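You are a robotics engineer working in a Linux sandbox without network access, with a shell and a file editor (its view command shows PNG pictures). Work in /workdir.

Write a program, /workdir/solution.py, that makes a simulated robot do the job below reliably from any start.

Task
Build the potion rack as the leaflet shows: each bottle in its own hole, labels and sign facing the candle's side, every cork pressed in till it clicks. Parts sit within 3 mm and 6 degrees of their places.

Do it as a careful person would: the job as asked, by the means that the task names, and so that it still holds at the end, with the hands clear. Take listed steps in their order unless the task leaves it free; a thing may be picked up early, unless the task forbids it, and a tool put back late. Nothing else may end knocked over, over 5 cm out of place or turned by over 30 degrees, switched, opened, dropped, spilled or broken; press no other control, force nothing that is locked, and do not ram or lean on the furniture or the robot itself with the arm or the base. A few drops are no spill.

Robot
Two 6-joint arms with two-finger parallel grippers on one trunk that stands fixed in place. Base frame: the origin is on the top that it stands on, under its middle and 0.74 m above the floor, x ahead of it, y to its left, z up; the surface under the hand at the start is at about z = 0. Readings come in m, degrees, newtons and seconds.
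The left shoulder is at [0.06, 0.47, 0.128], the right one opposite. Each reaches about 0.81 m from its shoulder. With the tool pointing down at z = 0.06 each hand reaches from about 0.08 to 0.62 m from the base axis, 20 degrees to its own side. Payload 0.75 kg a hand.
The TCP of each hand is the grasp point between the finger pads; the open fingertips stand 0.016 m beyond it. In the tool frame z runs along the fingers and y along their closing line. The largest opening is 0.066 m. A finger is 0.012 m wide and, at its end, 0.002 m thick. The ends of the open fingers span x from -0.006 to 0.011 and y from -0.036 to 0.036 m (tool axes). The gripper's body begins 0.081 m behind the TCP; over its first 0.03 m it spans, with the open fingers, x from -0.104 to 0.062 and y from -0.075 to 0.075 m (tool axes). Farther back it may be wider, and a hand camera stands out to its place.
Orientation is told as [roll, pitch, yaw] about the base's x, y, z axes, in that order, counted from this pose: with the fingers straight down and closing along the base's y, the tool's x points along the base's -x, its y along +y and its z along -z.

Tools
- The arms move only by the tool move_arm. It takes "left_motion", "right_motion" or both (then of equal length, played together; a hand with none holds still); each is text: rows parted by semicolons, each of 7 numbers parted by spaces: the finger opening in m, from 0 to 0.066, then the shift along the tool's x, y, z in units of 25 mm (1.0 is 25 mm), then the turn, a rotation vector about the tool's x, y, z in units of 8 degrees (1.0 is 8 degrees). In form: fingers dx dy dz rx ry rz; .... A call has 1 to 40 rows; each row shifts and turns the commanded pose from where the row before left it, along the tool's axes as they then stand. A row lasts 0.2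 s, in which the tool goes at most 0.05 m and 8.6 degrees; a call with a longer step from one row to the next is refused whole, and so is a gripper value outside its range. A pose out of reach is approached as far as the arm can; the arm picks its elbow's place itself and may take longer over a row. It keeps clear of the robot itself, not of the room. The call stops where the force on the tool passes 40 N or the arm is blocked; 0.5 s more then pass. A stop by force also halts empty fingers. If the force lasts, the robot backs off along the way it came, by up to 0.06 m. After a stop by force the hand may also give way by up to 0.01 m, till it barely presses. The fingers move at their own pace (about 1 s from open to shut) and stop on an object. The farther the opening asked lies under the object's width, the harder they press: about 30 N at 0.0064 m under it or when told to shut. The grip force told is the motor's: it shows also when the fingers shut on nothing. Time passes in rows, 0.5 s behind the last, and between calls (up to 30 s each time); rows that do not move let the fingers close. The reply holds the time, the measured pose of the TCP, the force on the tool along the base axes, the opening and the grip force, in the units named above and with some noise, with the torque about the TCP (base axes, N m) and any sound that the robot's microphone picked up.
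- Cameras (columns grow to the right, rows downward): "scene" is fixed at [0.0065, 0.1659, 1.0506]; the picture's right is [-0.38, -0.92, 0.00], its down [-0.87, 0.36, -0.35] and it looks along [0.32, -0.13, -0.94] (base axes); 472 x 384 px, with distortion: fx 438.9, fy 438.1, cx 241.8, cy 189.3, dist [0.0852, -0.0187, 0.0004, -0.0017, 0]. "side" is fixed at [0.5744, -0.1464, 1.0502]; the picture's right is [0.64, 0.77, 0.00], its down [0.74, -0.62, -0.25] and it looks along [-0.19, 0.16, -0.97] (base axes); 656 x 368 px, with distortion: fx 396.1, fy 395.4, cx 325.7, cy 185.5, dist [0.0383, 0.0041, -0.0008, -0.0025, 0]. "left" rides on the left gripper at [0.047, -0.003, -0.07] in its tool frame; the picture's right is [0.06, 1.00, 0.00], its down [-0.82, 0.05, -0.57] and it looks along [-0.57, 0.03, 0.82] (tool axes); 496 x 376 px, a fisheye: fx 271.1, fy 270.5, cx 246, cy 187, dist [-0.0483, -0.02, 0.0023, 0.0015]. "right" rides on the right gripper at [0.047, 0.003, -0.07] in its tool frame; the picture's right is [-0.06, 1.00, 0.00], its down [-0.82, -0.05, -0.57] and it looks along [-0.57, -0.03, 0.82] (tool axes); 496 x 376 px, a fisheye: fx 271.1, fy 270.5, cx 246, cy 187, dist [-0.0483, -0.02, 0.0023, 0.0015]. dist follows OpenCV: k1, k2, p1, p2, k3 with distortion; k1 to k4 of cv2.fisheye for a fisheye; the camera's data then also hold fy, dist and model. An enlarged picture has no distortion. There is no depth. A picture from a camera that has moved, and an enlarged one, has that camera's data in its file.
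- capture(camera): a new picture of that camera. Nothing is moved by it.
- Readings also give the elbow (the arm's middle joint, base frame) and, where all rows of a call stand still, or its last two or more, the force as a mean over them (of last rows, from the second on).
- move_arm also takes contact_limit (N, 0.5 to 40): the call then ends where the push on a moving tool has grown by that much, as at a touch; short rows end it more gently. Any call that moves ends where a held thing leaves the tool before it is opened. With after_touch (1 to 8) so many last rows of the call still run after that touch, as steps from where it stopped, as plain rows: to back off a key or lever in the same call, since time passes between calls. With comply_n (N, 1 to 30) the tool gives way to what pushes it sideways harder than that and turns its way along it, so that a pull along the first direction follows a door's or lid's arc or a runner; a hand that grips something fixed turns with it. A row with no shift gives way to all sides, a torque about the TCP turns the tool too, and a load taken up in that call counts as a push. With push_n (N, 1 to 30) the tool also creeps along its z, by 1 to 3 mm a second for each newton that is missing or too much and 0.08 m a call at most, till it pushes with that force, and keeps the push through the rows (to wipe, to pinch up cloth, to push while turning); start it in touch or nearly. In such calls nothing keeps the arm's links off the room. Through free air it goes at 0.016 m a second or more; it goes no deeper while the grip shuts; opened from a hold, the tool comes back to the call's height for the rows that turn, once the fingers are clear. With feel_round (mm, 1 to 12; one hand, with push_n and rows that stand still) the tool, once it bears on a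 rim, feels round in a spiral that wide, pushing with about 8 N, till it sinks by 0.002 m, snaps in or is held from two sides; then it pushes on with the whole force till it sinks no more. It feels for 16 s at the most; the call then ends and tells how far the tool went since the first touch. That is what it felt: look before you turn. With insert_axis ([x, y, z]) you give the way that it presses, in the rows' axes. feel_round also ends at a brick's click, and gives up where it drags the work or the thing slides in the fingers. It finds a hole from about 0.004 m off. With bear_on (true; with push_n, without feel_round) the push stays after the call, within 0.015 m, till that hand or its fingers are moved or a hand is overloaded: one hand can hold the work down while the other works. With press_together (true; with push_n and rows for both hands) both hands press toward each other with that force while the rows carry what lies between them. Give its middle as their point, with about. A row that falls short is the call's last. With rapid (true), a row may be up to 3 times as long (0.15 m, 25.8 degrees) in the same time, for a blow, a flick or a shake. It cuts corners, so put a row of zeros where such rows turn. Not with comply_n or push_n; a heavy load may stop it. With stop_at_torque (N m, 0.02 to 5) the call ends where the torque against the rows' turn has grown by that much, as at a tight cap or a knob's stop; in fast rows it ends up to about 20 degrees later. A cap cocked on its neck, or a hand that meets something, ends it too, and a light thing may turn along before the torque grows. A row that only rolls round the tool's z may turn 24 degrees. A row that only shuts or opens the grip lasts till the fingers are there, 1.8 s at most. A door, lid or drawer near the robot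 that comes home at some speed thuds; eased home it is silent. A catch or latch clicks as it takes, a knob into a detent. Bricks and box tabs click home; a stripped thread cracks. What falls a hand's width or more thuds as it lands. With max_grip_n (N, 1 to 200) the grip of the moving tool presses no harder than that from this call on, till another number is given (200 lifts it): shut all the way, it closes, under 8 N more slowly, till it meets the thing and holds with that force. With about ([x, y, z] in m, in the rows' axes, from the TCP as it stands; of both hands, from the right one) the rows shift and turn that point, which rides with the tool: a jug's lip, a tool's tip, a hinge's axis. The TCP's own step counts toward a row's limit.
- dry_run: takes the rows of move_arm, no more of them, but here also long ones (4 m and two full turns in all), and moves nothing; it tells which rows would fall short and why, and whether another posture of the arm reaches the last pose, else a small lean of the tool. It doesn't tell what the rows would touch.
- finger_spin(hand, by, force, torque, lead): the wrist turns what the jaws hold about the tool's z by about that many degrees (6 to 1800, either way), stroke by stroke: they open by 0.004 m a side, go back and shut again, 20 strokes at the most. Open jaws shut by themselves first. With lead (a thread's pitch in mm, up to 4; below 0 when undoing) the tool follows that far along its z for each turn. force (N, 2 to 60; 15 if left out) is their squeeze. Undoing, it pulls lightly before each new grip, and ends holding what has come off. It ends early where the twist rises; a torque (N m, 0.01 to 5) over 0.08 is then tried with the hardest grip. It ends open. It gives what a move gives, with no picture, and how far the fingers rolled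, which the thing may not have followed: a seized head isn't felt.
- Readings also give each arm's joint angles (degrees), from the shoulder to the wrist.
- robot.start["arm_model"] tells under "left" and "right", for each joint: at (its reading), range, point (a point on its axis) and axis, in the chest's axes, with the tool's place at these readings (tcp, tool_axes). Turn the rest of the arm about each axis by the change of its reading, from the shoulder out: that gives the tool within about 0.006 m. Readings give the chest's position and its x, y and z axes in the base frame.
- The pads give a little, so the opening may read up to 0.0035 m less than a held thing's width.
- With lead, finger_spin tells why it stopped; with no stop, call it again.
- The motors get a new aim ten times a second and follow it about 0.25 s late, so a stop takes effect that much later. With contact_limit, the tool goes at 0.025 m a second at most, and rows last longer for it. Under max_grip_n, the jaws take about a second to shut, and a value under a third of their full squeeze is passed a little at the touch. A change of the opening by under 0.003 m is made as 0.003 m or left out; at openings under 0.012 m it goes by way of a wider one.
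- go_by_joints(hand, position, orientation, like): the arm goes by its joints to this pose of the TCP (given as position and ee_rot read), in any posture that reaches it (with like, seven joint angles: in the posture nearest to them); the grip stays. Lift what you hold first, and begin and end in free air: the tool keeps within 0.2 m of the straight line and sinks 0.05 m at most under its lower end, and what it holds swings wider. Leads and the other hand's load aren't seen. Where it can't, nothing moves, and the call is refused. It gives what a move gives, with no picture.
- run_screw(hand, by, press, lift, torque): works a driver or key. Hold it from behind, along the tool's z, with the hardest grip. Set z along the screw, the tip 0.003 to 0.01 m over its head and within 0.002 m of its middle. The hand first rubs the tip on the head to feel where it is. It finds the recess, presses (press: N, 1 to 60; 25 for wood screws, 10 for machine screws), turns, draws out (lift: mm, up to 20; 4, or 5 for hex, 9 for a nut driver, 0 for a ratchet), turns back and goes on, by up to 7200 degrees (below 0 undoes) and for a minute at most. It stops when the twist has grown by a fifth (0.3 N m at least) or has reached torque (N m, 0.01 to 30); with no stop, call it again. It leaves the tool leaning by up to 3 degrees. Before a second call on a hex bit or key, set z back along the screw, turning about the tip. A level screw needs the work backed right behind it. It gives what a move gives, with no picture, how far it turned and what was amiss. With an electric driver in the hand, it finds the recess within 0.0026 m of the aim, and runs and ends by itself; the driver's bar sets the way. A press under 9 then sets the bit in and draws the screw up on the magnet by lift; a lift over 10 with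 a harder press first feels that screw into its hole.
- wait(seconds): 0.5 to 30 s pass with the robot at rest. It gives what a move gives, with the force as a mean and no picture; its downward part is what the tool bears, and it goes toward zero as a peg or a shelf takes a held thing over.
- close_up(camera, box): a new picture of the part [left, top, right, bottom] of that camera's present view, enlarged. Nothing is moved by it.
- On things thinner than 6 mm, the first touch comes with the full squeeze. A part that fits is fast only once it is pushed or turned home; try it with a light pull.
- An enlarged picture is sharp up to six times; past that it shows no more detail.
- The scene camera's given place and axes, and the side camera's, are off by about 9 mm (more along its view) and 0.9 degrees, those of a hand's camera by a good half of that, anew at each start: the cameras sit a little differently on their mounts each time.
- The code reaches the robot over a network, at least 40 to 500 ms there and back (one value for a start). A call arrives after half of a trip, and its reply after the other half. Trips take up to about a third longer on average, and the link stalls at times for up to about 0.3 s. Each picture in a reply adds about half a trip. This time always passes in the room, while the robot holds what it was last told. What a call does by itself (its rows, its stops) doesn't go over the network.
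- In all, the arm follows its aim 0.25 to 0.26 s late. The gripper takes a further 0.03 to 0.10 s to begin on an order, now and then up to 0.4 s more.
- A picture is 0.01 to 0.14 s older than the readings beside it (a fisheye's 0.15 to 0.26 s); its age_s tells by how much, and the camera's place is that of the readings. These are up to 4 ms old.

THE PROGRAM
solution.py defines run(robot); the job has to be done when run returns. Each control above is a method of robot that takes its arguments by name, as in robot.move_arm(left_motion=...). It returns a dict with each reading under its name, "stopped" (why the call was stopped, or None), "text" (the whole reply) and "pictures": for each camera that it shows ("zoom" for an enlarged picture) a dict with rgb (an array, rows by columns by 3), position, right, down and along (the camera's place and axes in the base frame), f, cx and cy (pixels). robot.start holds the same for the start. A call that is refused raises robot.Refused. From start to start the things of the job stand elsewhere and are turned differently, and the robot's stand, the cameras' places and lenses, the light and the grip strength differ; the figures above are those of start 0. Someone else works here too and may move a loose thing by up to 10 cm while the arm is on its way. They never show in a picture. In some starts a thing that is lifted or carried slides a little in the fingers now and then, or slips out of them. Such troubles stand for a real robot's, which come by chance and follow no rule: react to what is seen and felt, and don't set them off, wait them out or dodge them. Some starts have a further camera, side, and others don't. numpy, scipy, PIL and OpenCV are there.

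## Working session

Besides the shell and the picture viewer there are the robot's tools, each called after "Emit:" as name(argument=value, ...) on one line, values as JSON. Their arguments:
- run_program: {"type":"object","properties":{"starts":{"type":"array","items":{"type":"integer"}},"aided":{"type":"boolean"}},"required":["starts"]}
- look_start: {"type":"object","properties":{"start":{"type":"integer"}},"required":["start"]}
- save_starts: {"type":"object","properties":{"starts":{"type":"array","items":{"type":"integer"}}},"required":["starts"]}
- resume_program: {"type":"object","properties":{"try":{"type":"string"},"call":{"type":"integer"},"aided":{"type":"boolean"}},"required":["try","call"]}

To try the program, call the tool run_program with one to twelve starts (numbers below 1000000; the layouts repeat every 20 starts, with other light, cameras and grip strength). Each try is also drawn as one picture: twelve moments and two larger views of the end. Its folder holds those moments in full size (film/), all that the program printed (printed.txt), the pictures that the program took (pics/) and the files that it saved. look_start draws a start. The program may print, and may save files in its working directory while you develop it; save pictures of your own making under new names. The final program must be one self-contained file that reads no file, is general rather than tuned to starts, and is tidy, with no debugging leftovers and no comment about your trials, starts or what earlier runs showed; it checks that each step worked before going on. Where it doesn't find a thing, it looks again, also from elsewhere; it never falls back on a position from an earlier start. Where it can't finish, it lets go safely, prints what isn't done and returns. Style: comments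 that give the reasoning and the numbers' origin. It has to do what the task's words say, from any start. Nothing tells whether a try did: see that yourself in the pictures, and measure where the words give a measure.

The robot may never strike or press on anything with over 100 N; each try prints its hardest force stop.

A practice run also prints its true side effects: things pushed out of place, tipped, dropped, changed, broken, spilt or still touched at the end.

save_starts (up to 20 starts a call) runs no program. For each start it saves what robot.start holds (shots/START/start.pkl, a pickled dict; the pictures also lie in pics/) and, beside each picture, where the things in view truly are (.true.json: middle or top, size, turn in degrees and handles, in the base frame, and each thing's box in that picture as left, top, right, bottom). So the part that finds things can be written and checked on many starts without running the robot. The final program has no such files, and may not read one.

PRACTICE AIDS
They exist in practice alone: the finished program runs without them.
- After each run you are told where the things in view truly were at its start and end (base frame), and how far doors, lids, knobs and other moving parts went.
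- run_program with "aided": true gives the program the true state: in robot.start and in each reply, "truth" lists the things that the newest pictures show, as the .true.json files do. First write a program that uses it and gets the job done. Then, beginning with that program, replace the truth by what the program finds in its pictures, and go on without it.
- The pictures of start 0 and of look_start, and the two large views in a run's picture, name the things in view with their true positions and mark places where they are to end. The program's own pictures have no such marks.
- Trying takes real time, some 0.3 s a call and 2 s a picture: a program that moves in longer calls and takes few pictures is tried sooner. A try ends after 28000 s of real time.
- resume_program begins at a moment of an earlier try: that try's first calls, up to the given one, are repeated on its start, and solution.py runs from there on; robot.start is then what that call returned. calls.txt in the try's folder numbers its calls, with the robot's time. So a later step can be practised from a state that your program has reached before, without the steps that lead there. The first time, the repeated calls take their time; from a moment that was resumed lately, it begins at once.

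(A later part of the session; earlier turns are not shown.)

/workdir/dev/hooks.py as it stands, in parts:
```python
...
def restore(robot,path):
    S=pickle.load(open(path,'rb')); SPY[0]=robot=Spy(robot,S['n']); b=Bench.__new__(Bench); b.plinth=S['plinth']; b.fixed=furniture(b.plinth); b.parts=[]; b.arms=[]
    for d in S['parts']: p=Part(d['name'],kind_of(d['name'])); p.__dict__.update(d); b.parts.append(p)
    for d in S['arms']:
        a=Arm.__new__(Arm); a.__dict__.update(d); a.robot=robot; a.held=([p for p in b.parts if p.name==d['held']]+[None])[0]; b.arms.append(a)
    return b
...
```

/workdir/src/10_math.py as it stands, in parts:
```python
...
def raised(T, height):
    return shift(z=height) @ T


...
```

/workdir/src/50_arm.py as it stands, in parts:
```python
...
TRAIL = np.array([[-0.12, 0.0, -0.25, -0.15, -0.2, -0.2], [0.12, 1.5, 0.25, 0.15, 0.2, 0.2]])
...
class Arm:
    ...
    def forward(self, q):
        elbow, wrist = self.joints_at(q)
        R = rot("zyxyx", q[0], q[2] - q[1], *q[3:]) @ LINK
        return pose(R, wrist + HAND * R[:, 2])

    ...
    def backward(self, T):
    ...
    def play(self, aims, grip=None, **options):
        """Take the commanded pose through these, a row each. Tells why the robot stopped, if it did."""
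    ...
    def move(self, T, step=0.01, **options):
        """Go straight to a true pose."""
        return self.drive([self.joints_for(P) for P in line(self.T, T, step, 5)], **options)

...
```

```bash
cd /workdir && cat src/50_arm.py src/55_calibrate.py
```

```text
# ------------------------------------------------------------------ the arms

CHEST = np.array([0, 0, 0.128])
UPPER_ARM, FOREARM, HAND = 0.3059, 0.3, 0.1997      # link lengths out of robot.start["arm_model"]
LINK = np.array([[0, 0, 1.0], [0, 1, 0], [-1, 0, 0]])
# Joints as used here: bearing, upper arm's rise, elbow's bend, forearm's roll, wrist's bend, hand's roll. The
# limits keep some degrees inside the arm's own, and off the straight elbow and wrist, where control is lost.
LOWEST = np.array([-165, 14, 24, -150, 14, -168])
HIGHEST = np.array([165, 150, 155, 150, 120, 168])
# How far the readings may be off (degrees, mm): joint zeros, sag under the links' weight, the stand, the camera.
ERROR_SIZES = np.r_[[2.0] * 6, [1.0] * 7, 0.5, 0.5, 1.5, 10, 10, 4, [0.6] * 3, [5.0] * 3]
# By how many degrees each joint trails its command when it falls and when it rises; refined as the arm moves.
TRAIL = np.array([[-0.12, 0.0, -0.25, -0.15, -0.2, -0.2], [0.12, 1.5, 0.25, 0.15, 0.2, 0.2]])


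class Failure(Exception):
    """A step did not work; whoever catches this looks again and tries anew, or gives up."""


def camera_pose(picture):
    return pose(np.array([picture["right"], picture["down"], picture["along"]]).T, picture["position"])


class Arm:
    """One arm. The robot is told poses as its motors read them; all other poses here are true ones, got from the
    readings by way of a model of their errors."""

    def __init__(self, robot, side):
        self.robot, self.side, self.sign = robot, side, 1 if side == "left" else -1
        self.shoulder = CHEST + robot.start["arm_model"][side]["point"][1]
        self.lens = robot.start["pictures"][side]
        self.errors, self.white = np.zeros(len(ERROR_SIZES)), np.ones(3)
        self.note(robot.start)
        self.aim, self.grip, self.trail, self.free = self.read, self.opening, TRAIL.copy(), True
        self.given_mount = inv(self.read) @ camera_pose(self.lens)
        self.home = pose(DOWN, (0.24, 0.36 * self.sign, 0.24))
        self.held, self.hold = None, None       # the part in the fingers, and its pose in the tool frame

    def note(self, reply):
        self.reply = reply
        self.read = pose(rot("zyx", *reply[self.side + "_ee_rot"][::-1]) @ DOWN, reply[self.side + "_position"])
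        self.q = self.backward(self.read)
        self.opening, self.force = reply[self.side + "_opening"], np.array(reply[self.side + "_contact_force"])

    def forward(self, q):
        elbow, wrist = self.joints_at(q)
        R = rot("zyxyx", q[0], q[2] - q[1], *q[3:]) @ LINK
        return pose(R, wrist + HAND * R[:, 2])

    def joints_at(self, q):
        elbow = self.shoulder + UPPER_ARM * rot("zy", q[0], -q[1])[:, 0]
        return elbow, elbow + FOREARM * rot("zy", q[0], q[2] - q[1])[:, 0]

    def backward(self, T):
        x, y, z = T[:3, 3] - HAND * T[:3, 2] - self.shoulder
        cosine = (x * x + y * y + z * z - UPPER_ARM ** 2 - FOREARM ** 2) / (2 * UPPER_ARM * FOREARM)
        bend = math.acos(max(-1, min(1, cosine)))
        rise = math.atan2(z, math.hypot(x, y)) + math.atan2(FOREARM * math.sin(bend), UPPER_ARM + FOREARM * math.cos(bend))
        q = np.degrees([math.atan2(y, x), rise, bend])
        M = rot("zy", q[0], q[2] - q[1]).T @ T[:3, :3] @ LINK.T
        wrist = math.atan2(M[1, 0], -M[2, 0]), math.acos(max(-1, min(1, M[0, 0]))), math.atan2(M[0, 1], M[0, 2])
        return np.r_[q, np.degrees(wrist)]

    def model(self, q, errors=None):
        """The tool's true pose at these joint readings. Each joint sags by the levers of the weights beyond it."""
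        e = self.errors if errors is None else errors
        along, across = (self.forward(q)[:3, 2] @ rot("z", q[0]))[:2]
        upper, fore = np.cos(np.radians([q[1], q[1] - q[2]]))
        sag = [0, e[6] * upper + e[7] * fore + e[8] * along, e[9] * fore + e[10] * along, e[11] * across, e[12] * along, 0]
        R = turn(np.radians(e[13:16]))
        return pose(R, self.shoulder - R @ self.shoulder + e[16:19] * MM) @ self.forward(q + e[:6] + sag)

    def mount(self, errors=None):
        e = self.errors if errors is None else errors
        return nudge(self.given_mount, np.r_[np.radians(e[19:22]), e[22:] * MM])

    def to_read(self, T):
        """What the robot reads when its tool truly is at T."""
        R = T
        for _ in range(3):
            R = T @ inv(self.model(self.backward(R))) @ R
        return R

    @property
    def T(self):
        return self.model(self.q)

    def play(self, aims, grip=None, **options):
        """Take the commanded pose through these, a row each. Tells why the robot stopped, if it did."""
        self.grip = self.grip if grip is None else float(np.clip(grip, 0, 0.066))
        rows = []
        for B in aims:
            for T in line(self.aim, B, 0.045, 8):
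                step = inv(self.aim) @ T
                numbers = self.grip, *step[:3, 3] / 0.025, *np.degrees(rotvec(step[:3, :3])) / 8
                rows.append(" ".join(f"{x:.5f}" for x in numbers))
                self.aim = T
        for i in range(0, len(rows), 40):
            self.note(self.robot.move_arm(**{self.side + "_motion": "; ".join(rows[i:i + 40])}, **options))
            if self.reply["stopped"] or "measured one" in self.reply["text"]:
                self.aim = self.read
                return self.reply["stopped"] or "fell short"
        return None

    def sync(self):
        """Make the commanded pose a known one: this is the only call that takes an absolute pose."""
        angles = Rotation.from_matrix(self.read[:3, :3] @ DOWN).as_euler("xyz", degrees=True)
        self.aim = self.read
        self.note(self.robot.go_by_joints(hand=self.side, position=self.read[:3, 3].tolist(), orientation=angles.tolist()))

    def drive(self, path, **options):
        """Take the joints through these readings. Friction lets each trail its command, so the command leads by
        that much, in the direction in which the joint is going."""
        last, lead, aims = self.q, self.backward(self.aim) - self.q, []
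        run = np.zeros(6)
        for i, q in enumerate(path):
            ahead = path[min(i + 2, len(path) - 1)] - last
            lead = np.where(np.abs(ahead) < 0.06, lead, np.where(ahead > 0, self.trail[1], self.trail[0]))
            run = np.where(run * (q - last) < 0, 0, run) + q - last
            aims.append(self.forward(q + lead))
            last = q
        stopped = self.play(aims + aims[-1:], **options)
        lag = self.backward(self.aim) - self.q
        if not stopped and self.free:
            self.trail += 0.3 * np.array([run < -1, run > 1]) * np.clip(lag - self.trail, -0.8, 0.8)
        return stopped

    def joints_for(self, T):
        return self.backward(self.to_read(T))

    def move(self, T, step=0.01, **options):
        """Go straight to a true pose."""
        return self.drive([self.joints_for(P) for P in line(self.T, T, step, 5)], **options)

    def follow(self, legs):
        """Go along lists of true poses, with a still row after each so that the corners aren't cut."""
        return self.drive([self.joints_for(T) for leg in legs for T in leg + leg[-1:] * (len(leg) > 1)])

    def joint_steps(self, point, target):
        """By how much the three big joints must turn to bring a point of the tool frame to a target."""
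        steps = np.zeros(3)
        for _ in range(2):
            q = self.q + np.r_[steps, 0, 0, 0]
            at = apply(self.model(q), point)
            J = np.array([apply(self.model(q + d), point) - at for d in 0.1 * np.eye(6)[:3]]).T / 0.1
            steps += np.linalg.solve(J, target - at)
        return steps, J

    def push_joints(self, steps, rows=1):
        """Turn joints by small steps: first take up the slack if a joint isn't yet pulling that way."""
        aim = self.backward(self.aim)
        taut = np.where(steps > 0, np.maximum(aim, self.q + self.trail[1]), np.minimum(aim, self.q + self.trail[0]))
        taut = np.where(steps == 0, aim, taut)
        return self.play([self.forward(taut + steps * (i + 1) / rows) for i in range(rows)])

    def steer(self, point, target, within, height=None):
        """Bring a point of the tool frame to where the shoulder alone, in sinking, takes it to the target; with
        height (a tolerance) take it there too. The wrist is left alone: its joints stick and then jump by 2 mm."""
        for self.count in range(14):
            steps, J = self.joint_steps(point, target)
            needed = np.abs(steps) * np.linalg.norm(J, axis=0) > (within, height or math.inf, within)
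            if not needed.any():
                return True
            self.push_joints(np.r_[0.7 * steps * needed, 0, 0, 0])
        return False

    def fingers(self, opening):
        self.play([self.aim] * 3, opening)

    def look(self, points=None, margin=0.0):
        """An enlarged picture of these points with a margin (m) round them, or of all that the camera sees."""
        lens, (height, width) = self.lens, self.lens["rgb"].shape[:2]
        box = np.array([75, 5, 420, 300])
        if points is not None:
            local = apply(inv(self.T @ self.mount()), np.reshape(points, (-1, 3)))
            depth = np.maximum(local[:, 2:], 0.03)
            low, high = (((local[:, :2] + k * margin) / depth).clip(-1.3, 1.3) for k in (-1, 1))
            low, high = low.min(0), high.max(0)
            corners = np.array([[low, (high[0], low[1]), high, (low[0], high[1])]])
            K = np.array([[lens["f"], 0, lens["cx"]], [0, lens["fy"], lens["cy"]], [0, 0, 1.0]])
            pixels = cv2.fisheye.distortPoints(corners, K, np.array(lens["dist"], float))[0]
            box = np.r_[pixels.min(0), pixels.max(0)]
        box = np.clip(box, (0, 0, 30, 30), (width - 30, height - 30, width, height))
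        box[2:] = np.maximum(box[2:], box[:2] + 30)
        picture = self.robot.close_up(camera=self.side, box=[int(x) for x in box])["pictures"]["zoom"]
        self.q = self.backward(camera_pose(picture) @ inv(self.given_mount))
        view = View(picture, self.T @ self.mount(), self.white)
        view.q, view.opening, view.mount, view.picture = self.q, self.opening, self.mount(), picture
        return view

    def eye_on(self, point, R, distance, off=12):
        """The tool pose, turned as R, at which the camera has a point so many degrees off the tool's direction."""
        return pose(R, point - R @ (rot("y", -off)[:, 2] * distance + self.mount()[:3, 3]))

# ------------------------------------------------------------------ finding the readings' errors

def seen_from(cov, eye, T):
    """The covariance of a camera's pose as that of a thing at T which the camera sees."""
    A = np.eye(6)
    A[3:, :3] = -skew(T[:3, 3] - eye[:3, 3])
    return A @ cov @ A.T


def fingers_in(view):
    """The fingers as they hide things in this view."""
    return fingers_shape(view.opening), view.T @ inv(view.mount)


class Calibration:
    """Fits an arm's error model to sightings of its own fingers and of things whose places are known."""

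    def __init__(self, arm):
        self.arm, self.sightings, self.cov = arm, [], np.diag(ERROR_SIZES ** 2)

    def camera(self, q, errors):
        """The camera's pose in the room or, with no joint readings given, in the tool frame."""
        return self.arm.mount(errors) if q is None else self.arm.model(q, errors) @ self.arm.mount(errors)

    def slopes(self, q, T):
        """How a thing at T seems to move in the camera's eyes when each error grows by one."""
        now = self.camera(q, self.arm.errors)
        steps = self.arm.errors + 0.01 * np.eye(len(ERROR_SIZES))
        return np.array([gap(now @ inv(self.camera(q, e)) @ T, T) for e in steps]).T / 0.01

    def sight(self, view, shape, T, in_hand=False, others=()):
        """Look for a shape that stands at T, and keep the sighting if it is a clear one."""
        q = None if in_hand else view.q
        view.mount = self.arm.mount()
        view.T = self.camera(q, self.arm.errors)
        J, noise = self.slopes(q, T), seen_from(spread(0.06, 0.2), view.T, T)
        fit = locate(shape, T, 3 * (J @ self.cov @ J.T + noise), [view], others if in_hand else [fingers_in(view), *others])
        if fit.support > 0.7 and fit.count > 40:
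            soften = np.linalg.inv(np.eye(6) + fit.info @ noise)
            self.sightings.append((q, T, view.T, fit.T, soften @ fit.info, soften @ fit.pull))
            self.solve()
        return fit

    def solve(self):
        for _ in range(2):
            A = np.diag(ERROR_SIZES ** -2.0)
            b = -A @ self.arm.errors
            for q, T, eye, seen, info, pull in self.sightings:
                off = gap(eye @ inv(self.camera(q, self.arm.errors)) @ T, seen)
                J, weight = self.slopes(q, T), 1 / math.sqrt(1 + off @ info @ off / 30)
                A += weight * J.T @ info @ J
                b += weight * J.T @ (pull - info @ off)
            self.cov = np.linalg.inv(A)
            self.arm.errors = self.arm.errors + self.cov @ b
```

```bash
cd /workdir && cat src/60_room.py src/62_kinds.py src/70_bench.py src/75_hands.py
```

```text
# ------------------------------------------------------------------ keeping clear of things

def skin(sections, step):
    """Points, about step mm apart, on the walls between four-cornered sections."""
    points = []
    for low, high in zip(sections, sections[1:]):
        for t in np.linspace(0, 1, 2 + int(np.abs(high - low).max() / step)):
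            ring = low + t * (high - low)
            for a, b in zip(ring, np.roll(ring, -1, 0)):
                points += list(np.linspace(a, b, 1 + int(np.linalg.norm(b - a) / step), endpoint=False))
    return np.array(points) * MM


def box_skin(corners, step):
    low, high = corners[:4], corners[4:]
    return skin([0 * low + low.mean(0), low, high, 0 * high + high.mean(0)], step)


# The gripper's body in the tool frame: rail, camera with its stalk, the larger camera housing, motor and wrist.
BODY = [block(30, 75, -102, -81), block(16, 10, -97, -72, 46), block(22, 30, -132, -86, -84),
        block(38, 30, -225, -102)]
BODY_POINTS = np.concatenate([box_skin(corners, 16) for corners in BODY])
BODY_ROOM = 7 * MM      # the body is farther from what the camera measures than the fingers are, and less well known
HAND_SHAPE = Shape().solid(np.concatenate(BODY + [block(8, 36, 15, 16)])).done()


@functools.lru_cache(maxsize=None)
def hand_points(opening):
    """Points on the hand, and how much more room than the fingertips each of them needs."""
    fingers = np.concatenate([skin(sections[k], step) for sections in finger_sections(opening)
                              for k, step in ((slice(0, 3), 9), (slice(2, 4), 4))])
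    return np.r_[fingers, BODY_POINTS], np.r_[ramp(fingers[:, 2], 0, -0.06) * 3 * MM, [BODY_ROOM] * len(BODY_POINTS)]


def furniture(plinth):
    """What stands fixed round the plinth, as (shape, pose)."""
    leaflet = Shape().solid([(x, y, z) for y in (-212, 212) for x, z in ((183, -21), (318, 246), (380, -21))])
    holders = Shape()
    for y in (-290, 290):
        holders.solid(block(21, 11, -13, -3, 125, y))
    for y in (-64, 64):
        holders.solid(block(10, 17, -13, -3, 135, y))
    robot = Shape().lathe(52, 0, 52, 20).lathe(45, 0, 45, 900)
    for y in (-470, 470):
        robot.solid(np.r_[np.c_[circle(115, 60, y), [0] * 32], np.c_[circle(80, 60, y), [170] * 32]][::4])
    return [(leaflet.done(), plinth), (holders.done(), plinth), (robot.done(), np.eye(4)), (PLINTH, plinth),
            (BOARD, plinth @ BOARD_AT)]


class Obstacles:
    def __init__(self, things):
        self.things = [(shape, inv(T), *self.bounds(apply(T, shape.points))) for shape, T in things]

    @staticmethod
    def bounds(points, margin=0.03):
        return points.min(0) - margin, points.max(0) + margin

    def clearance(self, points, room=0.0):
        """The least distance from the points to the table or a thing, told up to about 2 cm."""
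        room = np.broadcast_to(room, len(points))
        least, (low, high) = min(0.02, (points[:, 2] - room).min()), self.bounds(points, 0)
        for shape, back, start, end in self.things:
            if np.all(high > start) and np.all(low < end):
                near = np.all((points > start) & (points < end), axis=1)
                if near.any():
                    least = min(least, (shape.distance(apply(back, points[near])) - room[near]).min())
        return least

    def hand(self, T, opening):
        points, room = hand_points(round(opening, 3))
        return self.clearance(apply(T, points), room)


def strain(q):
    """A cost that grows as joints near their limits, and is infinite past them."""
    spare = np.minimum(q - LOWEST, HIGHEST - q)
    return math.inf if spare.min() <= 0 else float(np.sum(ramp(spare, 20, 0) ** 2))


def lifted(arm, T, height):
    """T brought up to a height, and drawn towards the shoulder as far as the arm's reach demands."""
    T = raised(T, max(0, height - T[2, 3]))
    wrist = T[:3, 3] - HAND * T[:3, 2] - arm.shoulder
    within = math.sqrt(max(0.59 ** 2 - wrist[2] ** 2, 0.01)) / np.linalg.norm(wrist[:2])
    return shift(*wrist[:2] * (min(within, 1) - 1)) @ T


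def route(arm, goal, obstacles):
    """Legs of a free way to the goal: up, across by the joints (which also unwinds the wrist), and down."""
    def clearance(poses):
        least = min(obstacles.hand(T, arm.opening) for T in poses)
        if arm.held is not None:
            least = min(least, *(obstacles.clearance(apply(T @ arm.hold, arm.held.kind.skin)) for T in poses))
        return least

    def by_joints(A, B):
        a, b = arm.backward(A), arm.backward(B)
        count = 1 + int(max(np.abs(b - a)[:3].max() / 3, np.abs(b - a).max() / 6))
        return [arm.forward(a + (b - a) * (i + 1) / count) for i in range(count)]

    start, best = arm.T, (-math.inf, None)
    tight = min(clearance([start]), clearance([goal]), 4 * MM) - 1 * MM
    for detour, height in itertools.product((False, True), (0, 0.12, 0.16, 0.2, 0.24, 0.28, 0.32)):
        A, B = lifted(arm, start, height), lifted(arm, goal, height)
        stops = [A, lifted(arm, arm.home, height), B] if detour else [A, B]
        if any(math.isinf(strain(arm.backward(T))) for T in stops[1:]):
            continue
        legs = [line(start, A, 0.02, 7), *(by_joints(*pair) for pair in zip(stops, stops[1:])), line(B, goal, 0.02, 7)]
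        # On the move the arm trails and sags by up to 15 mm.
        spare = min(clearance(sum(legs[1:-1], [A])) - 0.017, clearance(legs[0] + legs[-1]) - tight)
        best = max(best, (spare, legs), key=lambda option: option[0])
        if spare >= 0:
            break
    if best[0] < -0.012:
        raise Failure("no free way for the " + arm.side + " hand")
    return best[1]

# ------------------------------------------------------------------ parts and ways to hold them

PINCH = np.array([2.5, 0, 11]) * MM     # the middle of the patch that grips, 5 mm behind the fingertips
Grasp = collections.namedtuple("Grasp", "T width cost")        # T is the tool's pose in the part's frame


def grasps(point, yaws, width, cost=0.0, leans=range(-60, 61, 10)):
    """Grasps at a point (mm), closing along the part's y turned by each yaw, and leaning about that line."""
    turns = [rot("zy", yaw, lean) @ DOWN for yaw in yaws for lean in leans]
    return [Grasp(pose(R, np.multiply(point, MM) - R @ PINCH), width * MM, cost) for R in turns]


class Kind:
    """entry is how far above its place a part first meets what takes it; turns lists the yaws at which it is the
    same part."""

    def __init__(self, name, shape, entry, ways, turns=(0,)):
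        self.name, self.shape, self.entry, self.grasps = name, shape, entry * MM, ways
        self.turns = [pose(rot("z", yaw)) for yaw in turns]
        self.round = len(turns) > 4
        self.skin = np.unique((np.r_[shape.edges[:, :3], (shape.edges[:, :3] + shape.edges[:, 3:6]) / 2] / 0.004).round(), axis=0) * 0.004


SIDES, FACES, ALL_ROUND = (0, 180), (90, 270), range(0, 360, 15)
END_KIND = Kind("end", END, 9, grasps((0, 0, 65), SIDES, 6) + grasps((0, 0, 90), SIDES, 6, 1.0))
SHELF_KIND = Kind("shelf", SHELF, 96, grasps((0, 0, 2), SIDES, 15, leans=range(-30, 31, 10)))
SIGN_KIND = Kind("sign", SIGN, 22, grasps((0, 0, 24), FACES, 4))
BOTTLE_KINDS = {colour: Kind("bottle", BOTTLES[colour], 22, grasps((0, 0, 42), SIDES + FACES, 30)) for colour in COLOURS}
CORK_KIND = Kind("cork", CORK, 8, grasps((0, 0, 15), SIDES, 19), ALL_ROUND)
CANDLE_KIND = Kind("candle", CANDLE, 8, grasps((0, 0, 32), SIDES, 16), ALL_ROUND)


class Part:
    def __init__(self, name, kind, T=None):
        self.name, self.kind, self.shape, self.T = name, kind, kind.shape, T
        self.placed = False

    @property
    def middle(self):
        return apply(self.T, self.shape.middle)

# ------------------------------------------------------------------ the bench: what stands where

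class Bench:
    def __init__(self, robot):
        self.arms = [Arm(robot, "right"), Arm(robot, "left")]
        self.plinth, self.parts, self.fixed = None, [], []

    def things(self, *but):
        held = [arm.held for arm in self.arms]
        return [(p.shape, p.T) for p in self.parts if p.T is not None and p not in but and p not in held]

    def obstacles(self, arm, *but):
        others = [(HAND_SHAPE, other.T) for other in self.arms if other is not arm]
        return Obstacles(self.fixed + others + self.things(*but))

    def screens(self, arm, view, *but):
        """All that may hide something in this view."""
        held = [(arm.held.shape, arm.T @ arm.hold)] if arm.held is not None and arm.held not in but else []
        return [fingers_in(view)] + held + self.fixed[:2] + self.things(*but)

    def travel(self, arm, goal):
        stopped = arm.follow(route(arm, goal, self.obstacles(arm)))
        if stopped:
            raise Failure(stopped)

# ------------------------------------------------------------------ picking up

def opening_for(grasp):
    return min(grasp.width + 16 * MM, 0.066)


def posture_cost(arm, T):
    """Prefers a tool that points down, on an arm that is well inside its limits."""
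    return strain(arm.backward(T)) + (1 + T[2, 2]) * 6


def pick_cost(arm, T):
    return posture_cost(arm, T) + 0.3 * strain(arm.backward(T @ shift(z=-0.04)))


def approach(arm, T, away, stops=(18, 7, 2, 0)):
    """Come to T from the side away (a unit vector) in ever shorter legs, each making up for the lag of the last."""
    for distance in stops:
        stopped = arm.move(shift(*away * distance * MM) @ T, step=0.008)
        if stopped:
            raise Failure(stopped)
        arm.learn_lag(0.8)


def check_hold(bench, arm, doubt):
    """Measure how the part sits in the fingers."""
    part = arm.held
    view = arm.look(apply(arm.T @ arm.hold, part.shape.points), 0.004)
    view.T = view.mount
    fit = locate(part.shape, arm.hold, doubt, [view], [fingers_in(view)])
    arm.hold = fit.T
    return fit


def pick(bench, arm, part, grasp):
    T = part.T @ grasp.T
    arm.fingers(opening_for(grasp))
    approach(arm, T, -T[:3, 2])
    arm.fingers(0)
    if abs(arm.opening - grasp.width + 1.5 * MM) > 3.5 * MM:
        raise Failure("the fingers missed the " + part.name)
    arm.held, arm.hold = part, inv(arm.T) @ part.T
    arm.hold[1, 3] -= apply(arm.hold, apply(grasp.T, PINCH))[1]     # the fingers draw the part to their middle
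    arm.lag[5] = 0.006
    arm.move(raised(arm.T, 0.045), step=0.008)
```

```bash
cd /workdir && cat dev/hooks.py dev/lib.py dev/e4.py build.py ov.py; cat summ2.py; ls runs shots/0 shots/0/pics
```

```text
import pickle, os, time
np.set_printoptions(precision=3,suppress=True,linewidth=200)
def fmt(d): return np.r_[np.degrees(d[:3]),d[3:]*1000].round(2)
class Spy:
    def __init__(s,robot,n=0): s.r=robot; s.n=n; s.start=robot.start; s.Refused=robot.Refused; s.truth={}; s.last=robot.start
    def __getattr__(s,name):
        def call(**k):
            r=getattr(s.r,name)(**k); s.n+=1; s.last=r
            if r.get('stopped'): print('   [%d] STOP %s'%(s.n,r['stopped'][:150]))
            snd=[l for l in r['text'].split('\n') if 'sound' in l or 'heard' in l]
            if snd: print('   [%d]'%s.n,snd)
            return r
        return call
SPY=[None]; FITS=[]
def draw(view,fits,label=''):
    im=np.clip(view.rgb,0,255).astype('u1').copy()
    for f in fits:
        k=0
        for o in f.outlines:
            if o.view is view:
                for p,ok in zip(view.project(apply(f.T,o.local)),f.found[k:k+len(o)]):
                    cv2.circle(im,tuple((p*8).astype(int).tolist()),7,(0,255,0) if ok else (255,0,255),-1,cv2.LINE_AA,3)
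            k+=len(o)
    cv2.putText(im,label,(4,16),0,.55,(255,255,0),1,cv2.LINE_AA)
    return im
def snap(fit,label,view=None):
    os.makedirs('ov',exist_ok=True); FITS.append(0)
    v=view or (fit.outlines[0].view if fit.outlines else None)
    if v is not None: cv2.imwrite('ov/%03d_%s.jpg'%(SPY[0].n,label.replace(' ','_')),draw(v,[fit] if fit else [],'%d %s %.2f'%(SPY[0].n,label,fit.support if fit else 0))[...,::-1])
def truth(name,near=None):
    tr=[t for t in (SPY[0].last.get('truth') or []) if name in t['name']]
    if near is not None: tr=sorted(tr,key=lambda t:np.linalg.norm(np.array(t['centre'])-near))[:1]
    return [(t['centre'],t['yaw'],t['tilt']) for t in tr]
def state_of(b):
    return dict(n=SPY[0].n,plinth=b.plinth,arms=[{k:(v.name if k=='held' and v is not None else v) for k,v in a.__dict__.items() if k not in('robot','calibration')} for a in b.arms],
        parts=[{k:v for k,v in p.__dict__.items() if k not in('kind','shape')} for p in b.parts])
def checkpoint(b,name):
    pickle.dump(state_of(b),open('ck_%s.pkl'%name,'wb')); print('CHECKPOINT',name,'call',SPY[0].n)
def kind_of(name): return BOTTLE_KINDS[name.split()[0]] if 'bottle' in name else [k for k in(END_KIND,SHELF_KIND,SIGN_KIND,CORK_KIND,CANDLE_KIND) if k.name in name][0]
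def restore(robot,path):
    S=pickle.load(open(path,'rb')); SPY[0]=robot=Spy(robot,S['n']); b=Bench.__new__(Bench); b.plinth=S['plinth']; b.fixed=furniture(b.plinth); b.parts=[]; b.arms=[]
    for d in S['parts']: p=Part(d['name'],kind_of(d['name'])); p.__dict__.update(d); b.parts.append(p)
    for d in S['arms']:
        a=Arm.__new__(Arm); a.__dict__.update(d); a.robot=robot; a.held=([p for p in b.parts if p.name==d['held']]+[None])[0]; b.arms.append(a)
    return b
def part(b,name): return [p for p in b.parts if p.name==name][0]
def aided_start(robot):
    SPY[0]=robot=Spy(robot); b=Bench(robot); tr=robot.start['truth']; c=[t for t in tr if 'plinth' in t['name']][0]['centre']; P=b.plinth=shift(c[0],c[1],.021); b.fixed=furniture(P)
    b.parts=[Part('right end',END_KIND,P@END_AT[-1]),Part('left end',END_KIND,P@END_AT[1]),Part('shelf',SHELF_KIND,P@SHELF_AT),Part('sign',SIGN_KIND,P@SIGN_AT)]
    cols=iter(('green','purple','red','blue')); k=0
    for t in tr:
        T=pose(rot('z',t['yaw']+90),t['centre'][:2]+[t['foot_top_z'][0]]) if 'yaw' in t else None
        if 'bottle' in t['name']: c=next(cols); b.parts.append(Part(c+' bottle',BOTTLE_KINDS[c],T))
        if 'cork' in t['name']: k+=1; b.parts.append(Part('cork %d'%k,CORK_KIND,T))
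        if 'candle' in t['name']: b.parts.append(Part('candle',CANDLE_KIND,T))
    FIX=Shape().add(PLINTH).add(SHELF,SHELF_AT).add(BOARD,BOARD_AT).add(SIGN,SIGN_AT).add(END,END_AT[1]).add(END,END_AT[-1]).done()
    for a in b.arms: a.sync(); b.travel(a,a.home)
    for a in b.arms:
        s=a.sign; C=Calibration(a); a.fingers(.03); f=C.sight(a.look(apply(a.T,[[0,0,0.0]]),0.04),fingers_shape(a.opening),np.eye(4),True); a.fingers(.066)
        for x,y,yaw,t,roll,d in((-.035,.06,0,20,-10,.26),(-.035,.06,0,0,-30,.28),(-.035,.06,-60,40,0,.3),(-.035,.06,-90,20,0,.28),(-.035,.06,80,-5,0,.28),(.1,.24,20,10,0,.3),(-.1,.26,-30,0,0,.33)):
            b.travel(a,a.eye_on(apply(P,(x,s*y,0)),rot('zyx',s*yaw,-t,s*roll)@DOWN,d,8)); f=C.sight(a.look(),FIX,P)
        b.travel(a,a.home)
    return b
import glob,pickle,json,sys,os
sys.path.insert(0,'/workdir')
import numpy as np
np.set_printoptions(precision=4,suppress=True,linewidth=200)
for _f in sorted(glob.glob('/workdir/src/*.py')): exec(compile(open(_f).read(),_f,'exec'))
from mont import mont
def campose(c): return pose(np.array([c['right'],c['down'],c['along']]).T,c['position'])
def draw(view,fits,scale=1):
    im=np.clip(view.rgb,0,255).astype('u1').copy()
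    if scale!=1: im=cv2.resize(im,None,fx=scale,fy=scale,interpolation=cv2.INTER_CUBIC)
    for f in fits:
        k=0
        for o in f.outlines:
            if o.view is view:
                for p,ok in zip(view.project(apply(f.T,o.local)),f.found[k:k+len(o)]):
                    cv2.circle(im,tuple(((p+.5)*scale*8-4).astype(int).tolist()),8,(0,255,0) if ok else (255,0,255),-1,cv2.LINE_AA,3)
            k+=len(o)
    return im
class FakeRobot:
    def __init__(s,start): s.start=start
def mkview(arm,q,opening,pic):
    v=View(pic,arm.model(q)@arm.mount(),arm.white); v.q,v.opening,v.mount,v.picture=q,opening,arm.mount(),pic; return v
def fmt(d): return np.r_[np.degrees(d[:3]),d[3:]*1000].round(2)
def run(robot):
    b=restore(robot,'/workdir/runs/012_start0/ck_hover.pkl'); a=b.arms[0]; p=a.held; rel=shift(.012,-.097,-.009); rng=np.random.default_rng(0)
    a.trail=TRAIL.copy(); a.free=True; goal=b.plinth@rel; tip=a.hold[:3,3]; E=[]
    for trial in range(14):
        G=shift(*rng.normal(size=3)*.004)@raised(goal,.03)
        a.move(raised(G,.035)@inv(a.hold)); q=a.joints_for(G@inv(a.hold))
        a.drive([a.q+(q+[0,.7,0,0,0,0]-a.q)*t for t in(.33,.66,1)]); s0,J=a.joint_steps(tip,G[:3,3]); n=np.linalg.norm(J,axis=0)
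        ok=a.steer(tip,G[:3,3],.0003); s1,J=a.joint_steps(tip,G[:3,3]); c=a.count
        a.push_joints(np.r_[0,s1[1],0,0,0,0],3); s2,J=a.joint_steps(tip,G[:3,3]); 
        ok2=a.steer(tip,G[:3,3],.0008,.001); s3,J=a.joint_steps(tip,G[:3,3])
        print((s0*n*1000).round(1),c,(s1*n*1000).round(1),'drop',(s2*n*1000).round(1),a.count,(s3*n*1000).round(1),fmt(gap(a.T@a.hold,G))[:3])
    print(a.trail)
import glob,sys
parts=[open(f).read() for f in sorted(glob.glob('/workdir/src/*.py'))]+[open('/workdir/dev/'+f).read() for f in sys.argv[1:]]
open('/workdir/solution.py','w').write('\n'.join(parts))
import sys,glob
from mont import mont
d=sorted(glob.glob('/workdir/runs/%s*'%sys.argv[1]))[-1]
import re
fs=[f for f in sorted(glob.glob(d+'/ov/*.jpg'),key=lambda f:int(f.split('/')[-1].split('_')[0])) if len(sys.argv)<5 or re.search(sys.argv[4],f.split('/')[-1])]
if len(sys.argv)>5: fs=eval('fs[%s]'%sys.argv[5])
print(len(fs)); mont(fs,'/workdir/pics/m.png',int(sys.argv[2]),float(sys.argv[3]),['']*len(fs))
import pickle, json, glob, numpy as np
for s in range(20):
    th={}
    for f in glob.glob(f'shots/{s}/pics/*.true.json'):
        for t in json.load(open(f))['things']:
            th[(t['name'],tuple(t['centre']))]=t
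    P=[t for t in th.values() if 'plinth' in t['name']][0]
    o=f"{s} P{P['centre'][:2]} y{P['yaw']:.0f} "
    for k in sorted(th):
        t=th[k]
        if t['name'] in('potion bottle','resin candle','cork stopper'):
            o+=f"{ {'p':'B','r':'K','c':'c'}[t['name'][0]]}({t['centre'][0]*1000:.0f},{t['centre'][1]*1000:.0f}"+(f",z{t['centre'][2]*1000:.0f} y{t['yaw']:.0f} T{t['tilt']}" if t['tilt'] else '')+') '
    print(o)
runs:
002_start1
003_start0
004_start0
005_start0
006_start0
007_start0
007_start2
007_start7
008_start0
009_start0
010_start4
011_start0
012_start0
013_start0
014_start0
015_start0

shots/0:
pics
start.pkl

shots/0/pics:
000_left.json
000_left.png
000_left.true.json
000_right.json
000_right.png
000_right.true.json
000_scene.json
000_scene.png
000_scene.true.json
000_side.json
000_side.png
000_side.true.json
```

```bash
cd /workdir && python summ2.py; cat mont.py; cat dev/e3.py dev/meas.py; python - <<'E'
import json
d=json.load(open('shots/4/pics/000_scene.true.json'))
for t in d['things']: print(t)
E
```

```text
0 P[0.335, -0.015] y-90 c(171,-88) c(219,-275) c(305,-228) c(374,200) B(211,-394) B(264,260) B(486,-163) B(574,299) K(563,-291) 
1 P[0.335, -0.015] y-90 c(166,-18) c(285,156) c(437,-94) c(454,-268) B(109,-123) B(357,-336) B(471,232) B(599,247) K(460,-378,z8 y-180 T90) 
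2 P[0.285, -0.065] y-90 c(205,262) c(255,87) c(353,-188) c(444,-321) B(92,-140) B(277,-384) B(407,130) B(545,264) K(343,-345) 
3 P[0.335, -0.015] y-90 c(105,49) c(394,-287) c(421,-83) c(421,191) B(316,-231) B(512,-405) B(580,322) B(591,251) K(469,-185) 
4 P[0.335, -0.065] y-90 c(334,-223) c(398,-366) c(419,298) c(572,226) B(231,-435,z15 y-136 T90) B(236,254) B(295,-388) B(314,290,z36 y29 T19) K(339,-305) 
5 P[0.335, -0.015] y-90 c(149,-90) c(512,309) c(519,-262) c(577,-267) B(155,-353,z15 y108 T90) B(276,282) B(414,-147) B(489,204) K(405,-270) 
6 P[0.335, -0.015] y-90 c(268,-148) c(352,240) c(402,234) c(423,-163) B(144,225,z15 y75 T90) B(258,-310) B(495,233) B(587,-270) K(553,-368) 
7 P[0.335, -0.015] y-90 c(125,-102) c(272,133) c(406,-111) c(558,299) B(285,-192) B(384,239) B(393,160) B(394,-314) K(269,-331) 
8 P[0.335, -0.015] y-90 c(273,252) c(286,375) c(307,-314) c(484,-215) B(131,251,z15 y-8 T90) B(244,-264) B(244,147) B(351,-165) K(194,-209) 
9 P[0.285, -0.065] y-90 c(313,-216) c(346,-246) c(356,239) c(492,304) B(96,-126) B(169,121) B(222,120) B(331,-297) K(402,-223) 
10 P[0.335, -0.065] y-90 c(170,-173) c(195,113) c(389,-355) c(411,110) B(124,34) B(296,201) B(384,-262) B(448,-207) K(343,-310) 
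11 P[0.335, -0.015] y-90 c(170,50) c(215,-178) c(225,-283) c(419,202) B(284,159) B(331,-252) B(567,264) B(572,-320) K(571,-267) 
12 P[0.285, -0.065] y-90 c(171,-228) c(304,94) c(345,-307) c(404,200) B(166,-379) B(208,-280) B(223,308,z15 y-36 T90) B(299,322,z16 y-102 T87) K(357,-247) 
13 P[0.335, -0.015] y-90 c(151,57) c(242,257) c(454,-334) c(547,-260) B(300,202) B(416,240) B(430,-162) B(568,-319) K(250,-304) 
14 P[0.335, -0.015] y-90 c(133,-340) c(181,-251) c(215,128) c(576,248) B(147,-211,z15 y29 T90) B(361,304) B(369,143) B(420,-118) K(394,-325) 
15 P[0.335, -0.015] y-90 c(214,-231) c(230,168) c(303,137) c(377,-337) B(106,-95) B(133,84) B(315,364,z15 y-121 T90) B(512,-384) K(423,-104) 
16 P[0.335, -0.015] y-90 c(197,-332) c(351,354,z10 y-100 T180) c(452,241) c(497,-382) B(246,-391) B(283,253) B(418,-256) B(541,271) K(285,-205) 
17 P[0.335, -0.015] y-90 c(127,104) c(331,297) c(453,-273) c(496,-259) B(83,-252) B(379,-288) B(392,178) B(395,294) K(244,-319) 
18 P[0.335, -0.015] y-90 c(327,-171) c(407,122) c(460,-275) c(474,307) B(369,180) B(397,-221) B(591,322) B(592,-313) K(217,-201) 
19 P[0.285, -0.065] y-90 c(163,121) c(245,-228) c(372,-313) c(392,174) B(264,-364) B(293,-233) B(351,245) B(391,310,z15 y128 T90) K(361,-439,z10 y-1 T87) 
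import sys
from PIL import Image, ImageDraw
def mont(files,out,cols=3,scale=1.0,labels=None):
    ims=[Image.open(f).convert('RGB') if isinstance(f,str) else Image.fromarray(f) for f in files]
    ims=[i.resize((int(i.width*scale),int(i.height*scale)),Image.LANCZOS) for i in ims]
    w=max(i.width for i in ims);h=max(i.height for i in ims)
    W=Image.new('RGB',(w*min(cols,len(ims)),h*((len(ims)+cols-1)//cols)))
    for k,i in enumerate(ims):
        t=labels[k] if labels else (files[k].split('/')[-1] if isinstance(files[k],str) else str(k))
        ImageDraw.Draw(i).text((3,3),t,fill=(255,255,0))
        W.paste(i,((k%cols)*w,(k//cols)*h))
    W.save(out)
if __name__=='__main__':
    mont(sys.argv[4:],sys.argv[1],int(sys.argv[2]),float(sys.argv[3]))
def run(robot):
    b=aided_start(robot); checkpoint(b,'cal')
    a=b.arms[0]; p=part(b,'right end')
    g=min(p.kind.grasps,key=lambda g:pick_cost(a,p.T@g.T)+g.cost+g.T[0,0]*.1); print(g)
    b.travel(a,p.T@g.T@shift(z=-.07))
    v=a.look(apply(p.T,p.shape.points),.01); f=locate(p.shape,p.T,spread(.5,3),[v],b.screens(a,v,p)); snap(f,'pre'); print('pre',f.support,fmt(gap(f.T,p.T))); p.T=f.T
    pick(b,a,p,g); print('opening',a.opening,a.reply['right_gripper_force'],'hold',fmt(gap(a.hold,inv(g.T))))
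    f=check_hold(b,a,spread([1,3,1],[3,1,3])); snap(f,'hold'); print('hold',f.support,fmt(gap(a.hold,inv(g.T))),fmt(np.sqrt(np.diag(f.cov))),truth('end',p.middle))
    goal=b.plinth@shift(.012,-.097,-.009)
    b.travel(a,raised(goal,.04)@inv(a.hold))
    approach(a,raised(goal,.015)@inv(a.hold),EZ,(10,0))
    f=check_hold(b,a,spread([.5,1,.5],1)); snap(f,'hold'); print('hold',f.support,fmt(gap(a.hold,inv(g.T))),fmt(np.sqrt(np.diag(f.cov))))
    v=a.look([goal[:3,3]],.07); f=locate(PLINTH,b.plinth,spread(.4,2),[v],b.screens(a,v)); snap(f,'plinth'); print('plinth',f.support,fmt(gap(f.T,b.plinth)),fmt(np.sqrt(np.diag(f.cov))))
    print('end rel',fmt(gap(b.plinth@inv(f.T)@a.T@a.hold,goal)),truth('end',goal[:3,3]))
    checkpoint(b,'hover')
    c=b.arms[1]; b.travel(c,c.eye_on(goal[:3,3]+[0,0,.02],rot('zy',-90,-35)@DOWN,.2,15)); snap(None,'observer',c.look([goal[:3,3]+[0,0,.02]],.04))
from lib import *
def measure(build,p,sd,items,names,cov=spread(.5,3),widths=(6,4,3,2,1.5,1,1,1),rimonly=False):
    """items: (view, T, others)"""
    p=np.array(p,float); p0=p.copy(); n=len(p); Ts=[locate(build(p),T,cov*2,[v],o).T for v,T,o in items]; Pi=np.linalg.inv(cov)
    for wd in widths:
        sh=build(p); pert=[build(p+np.eye(n)[k]*.01).edges for k in range(n)]; N=np.diag(1/np.array(sd)**2); b=-N@(p-p0); back=[]; Fs=[]
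        for (v,T0,oth),T in zip(items,Ts):
            F=Fit.__new__(Fit); F.T=T; o=Outline(v,sh,T,oth,count=500); J,off,w=F.match(o,wd); Jp=[]
            for E in pert:
                E=E[o.index]; Jp.append(((v.project(apply(T,E[:,:3]+o.t[:,None]*(E[:,3:6]-E[:,:3])))-o.pixels)*o.normal).sum(1)/.01)
            J=np.c_[J,np.array(Jp).T]; ww=w/(1+(off/wd)**2)*(o.rim if rimonly else 1); A=J.T@(J*ww[:,None]); g=J.T@(ww*off)
            A[:6,:6]+=Pi; g[:6]-=Pi@gap(T,T0); Ai=np.linalg.inv(A[:6,:6]); N+=A[6:,6:]-A[6:,:6]@Ai@A[:6,6:]; b+=g[6:]-A[6:,:6]@Ai@g[:6]; back.append((Ai,A[:6,6:],g[:6]))
            F.outlines=[o]; F.found=(w>.2)&(abs(off)<1.5); Fs.append(F)
        d=np.linalg.solve(N,b); p=p+d; Ts=[nudge(T,Ai@(g-B@d)) for T,(Ai,B,g) in zip(Ts,back)]
    s=np.sqrt(np.diag(np.linalg.inv(N)))
    print(' '.join('%s=%.2f(%.2f)'%a for a in zip(names.split(),p,s)))
    for F,T,it in zip(Fs,Ts,items): print('   found %.2f'%F.found.mean(),fmt(gap(T,it[1])))
    return [draw(it[0],[F]) for it,F in zip(items,Fs)]
{'name': 'rack end', 'centre': [0.46, 0.225, 0.069], 'size': [0.006, 0.054, 0.123], 'yaw': -90.0, 'tilt': 0, 'foot_top_z': [0.008, 0.131], 'box': [92, 228, 113, 273]}
{'name': 'rack end', 'centre': [0.46, -0.355, 0.069], 'size': [0.006, 0.054, 0.123], 'yaw': -90.0, 'tilt': 0, 'foot_top_z': [0.008, 0.131], 'box': [234, 130, 249, 165]}
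{'name': 'holed shelf', 'centre': [0.237, -0.065, 0.018], 'size': [0.216, 0.054, 0.004], 'yaw': -90.0, 'tilt': 0, 'foot_top_z': [0.016, 0.02], 'box': [218, 210, 281, 263]}
{'name': 'potion bottle', 'centre': [0.236, 0.254, 0.041], 'size': [0.03, 0.03, 0.066], 'yaw': -106.0, 'tilt': 0, 'foot_top_z': [0.008, 0.074], 'box': [161, 291, 179, 325]}
{'name': 'potion bottle', 'centre': [0.295, -0.388, 0.041], 'size': [0.03, 0.03, 0.066], 'yaw': -84.0, 'tilt': 0, 'foot_top_z': [0.008, 0.074], 'box': [285, 155, 299, 178]}
{'name': 'potion bottle', 'centre': [0.314, 0.29, 0.036], 'size': [0.03, 0.03, 0.066], 'yaw': 29.0, 'tilt': 19, 'foot_top_z': [0.0, 0.072], 'box': [118, 293, 134, 318]}
{'name': 'potion bottle', 'centre': [0.231, -0.435, 0.015], 'size': [0.03, 0.03, 0.066], 'yaw': -136.0, 'tilt': 90, 'foot_top_z': [0.0, 0.03], 'box': [311, 163, 326, 182]}
{'name': 'potions sign', 'centre': [0.47, -0.065, 0.027], 'size': [0.216, 0.004, 0.038], 'yaw': -90.0, 'tilt': 0, 'foot_top_z': [0.008, 0.046], 'box': [176, 184, 205, 214]}
{'name': 'resin candle', 'centre': [0.339, -0.305, 0.038], 'size': [0.016, 0.016, 0.06], 'yaw': 24.0, 'tilt': 0, 'foot_top_z': [0.008, 0.068], 'box': [263, 166, 268, 184]}
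{'name': 'cork stopper', 'centre': [0.419, 0.298, 0.01], 'size': [0.019, 0.019, 0.019], 'yaw': 130.0, 'tilt': 0, 'foot_top_z': [0.0, 0.019], 'box': [88, 290, 98, 301]}
{'name': 'cork stopper', 'centre': [0.398, -0.366, 0.018], 'size': [0.019, 0.019, 0.019], 'yaw': 96.0, 'tilt': 0, 'foot_top_z': [0.008, 0.027], 'box': [256, 163, 263, 170]}
{'name': 'cork stopper', 'centre': [0.572, 0.226, 0.01], 'size': [0.019, 0.019, 0.019], 'yaw': 41.0, 'tilt': 0, 'foot_top_z': [0.0, 0.019], 'box': [67, 249, 76, 259]}
{'name': 'cork stopper', 'centre': [0.334, -0.223, 0.018], 'size': [0.019, 0.019, 0.019], 'yaw': -139.0, 'tilt': 0, 'foot_top_z': [0.008, 0.027], 'box': [249, 190, 256, 198]}
{'name': 'potion rack plinth', 'centre': [0.335, -0.065, 0.015], 'size': [0.236, 0.084, 0.013], 'yaw': -90.0, 'tilt': 0, 'foot_top_z': [0.008, 0.021], 'box': [179, 196, 256, 256]}
{'name': 'potion project board', 'centre': [0.355, -0.065, 0.008], 'size': [0.66, 0.33, 0.016], 'yaw': -90.0, 'tilt': 0, 'foot_top_z': [0.0, 0.016], 'box': [74, 155, 325, 333]}
{'name': 'potion leaflet', 'centre': [0.616, -0.065, 0.133], 'size': [0.42, 0.193, 0.265], 'yaw': -90.0, 'tilt': 0, 'foot_top_z': [0.0, 0.265], 'box': [48, 82, 211, 246]}
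```

View /workdir/start0/pics/000_side.png

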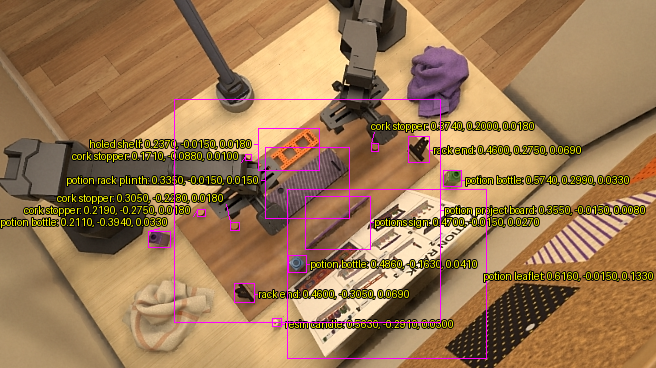

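```bash
cd /workdir && ls runs/011_start0/pics/*.png | wc -l; python - <<'E'
import pickle
L=pickle.load(open('runs/011_start0/log.pkl','rb'))
print(type(L),len(L))
for i,l in enumerate(L):
    print(i,{k:(v if isinstance(v,(str,int,float)) else type(v).__name__) for k,v in l.items()} if isinstance(l,dict) else [x if isinstance(x,(str,int,float)) else type(x).__name__ for x in l])
E
ls runs/011_start0/pics | head -60; ls pics
```

```text
37
<class 'dict'> 2
0 ['s', 't', 'a', 'r', 't']
1 ['v', 'i', 'e', 'w', 's']
000_left.json
000_left.png
000_right.json
000_right.png
000_scene.json
000_scene.png
000_side.json
000_side.png
008_zoom.json
008_zoom.png
012_zoom.json
012_zoom.png
014_zoom.json
014_zoom.png
017_zoom.json
017_zoom.png
019_zoom.json
019_zoom.png
022_zoom.json
022_zoom.png
026_zoom.json
026_zoom.png
030_zoom.json
030_zoom.png
033_zoom.json
033_zoom.png
036_zoom.json
036_zoom.png
039_zoom.json
039_zoom.png
042_zoom.json
042_zoom.png
044_zoom.json
044_zoom.png
047_zoom.json
047_zoom.png
049_zoom.json
049_zoom.png
052_zoom.json
052_zoom.png
054_zoom.json
054_zoom.png
057_zoom.json
057_zoom.png
061_zoom.json
061_zoom.png
065_zoom.json
065_zoom.png
067_zoom.json
067_zoom.png
070_zoom.json
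070_zoom.png
072_zoom.json
072_zoom.png
075_zoom.json
075_zoom.png
077_zoom.json
077_zoom.png
081_zoom.json
081_zoom.png
m.png
scenes0.png
scenes1.png
```

```bash
cd /workdir && python mont.py pics/m.png 7 0.42 $(ls runs/011_start0/pics/*zoom.png | head -28); python -c "
from PIL import Image; print(Image.open('/workdir/pics/m.png').size, Image.open('/workdir/runs/011_start0/pics/012_zoom.png').size)"
```

```text
(1456, 832) (496, 496)
```

View /workdir/pics/m.png

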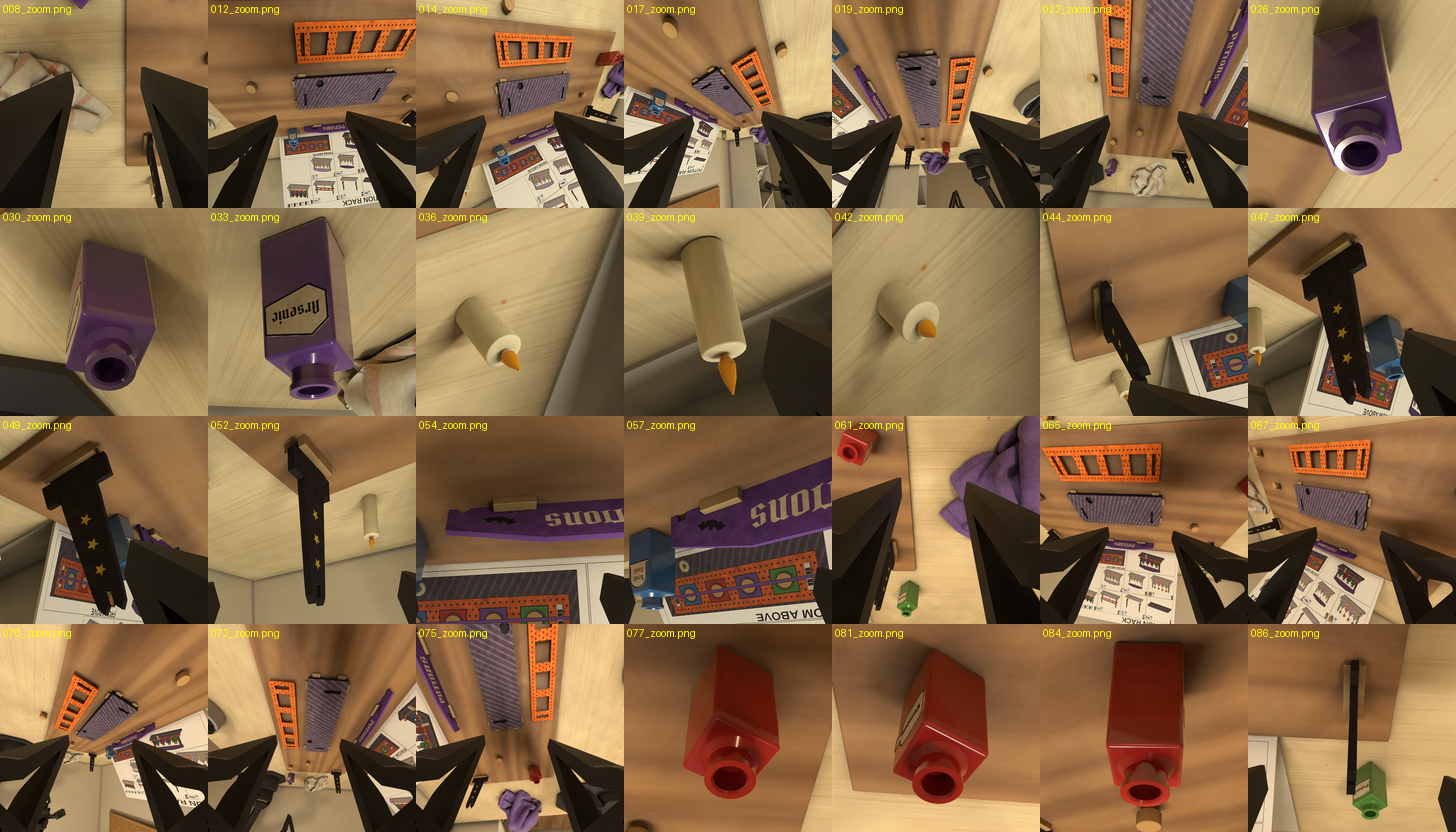

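```bash
cd /workdir && cat > dev/e5.py <<'E'
def run(robot):
    b=restore(robot,'/workdir/runs/012_start0/ck_hover.pkl'); a=b.arms[0]; a.trail=TRAIL.copy(); a.free=False
    G=raised(a.T,.03); a.move(raised(G,.035)); a.move(G)
    for j,st,n in((2,.1,12),(2,-.1,22),(2,.1,20),(1,-.1,12)):
        aim=a.backward(a.aim); q0=a.q.copy(); out=[]; print('joint',j,'lag',(aim-a.q).round(2))
        for k in range(n):
            aim[j]+=st; a.play([a.forward(aim)]); out.append((aim[j]-a.q[j],a.q[j]-q0[j]))
        print(' lag ',np.array(out)[:,0].round(2)); print(' move',np.array(out)[:,1].round(2)); print(' others',(a.q-q0).round(2))
E
python build.py hooks.py e5.py
```

```text
(no output)
```

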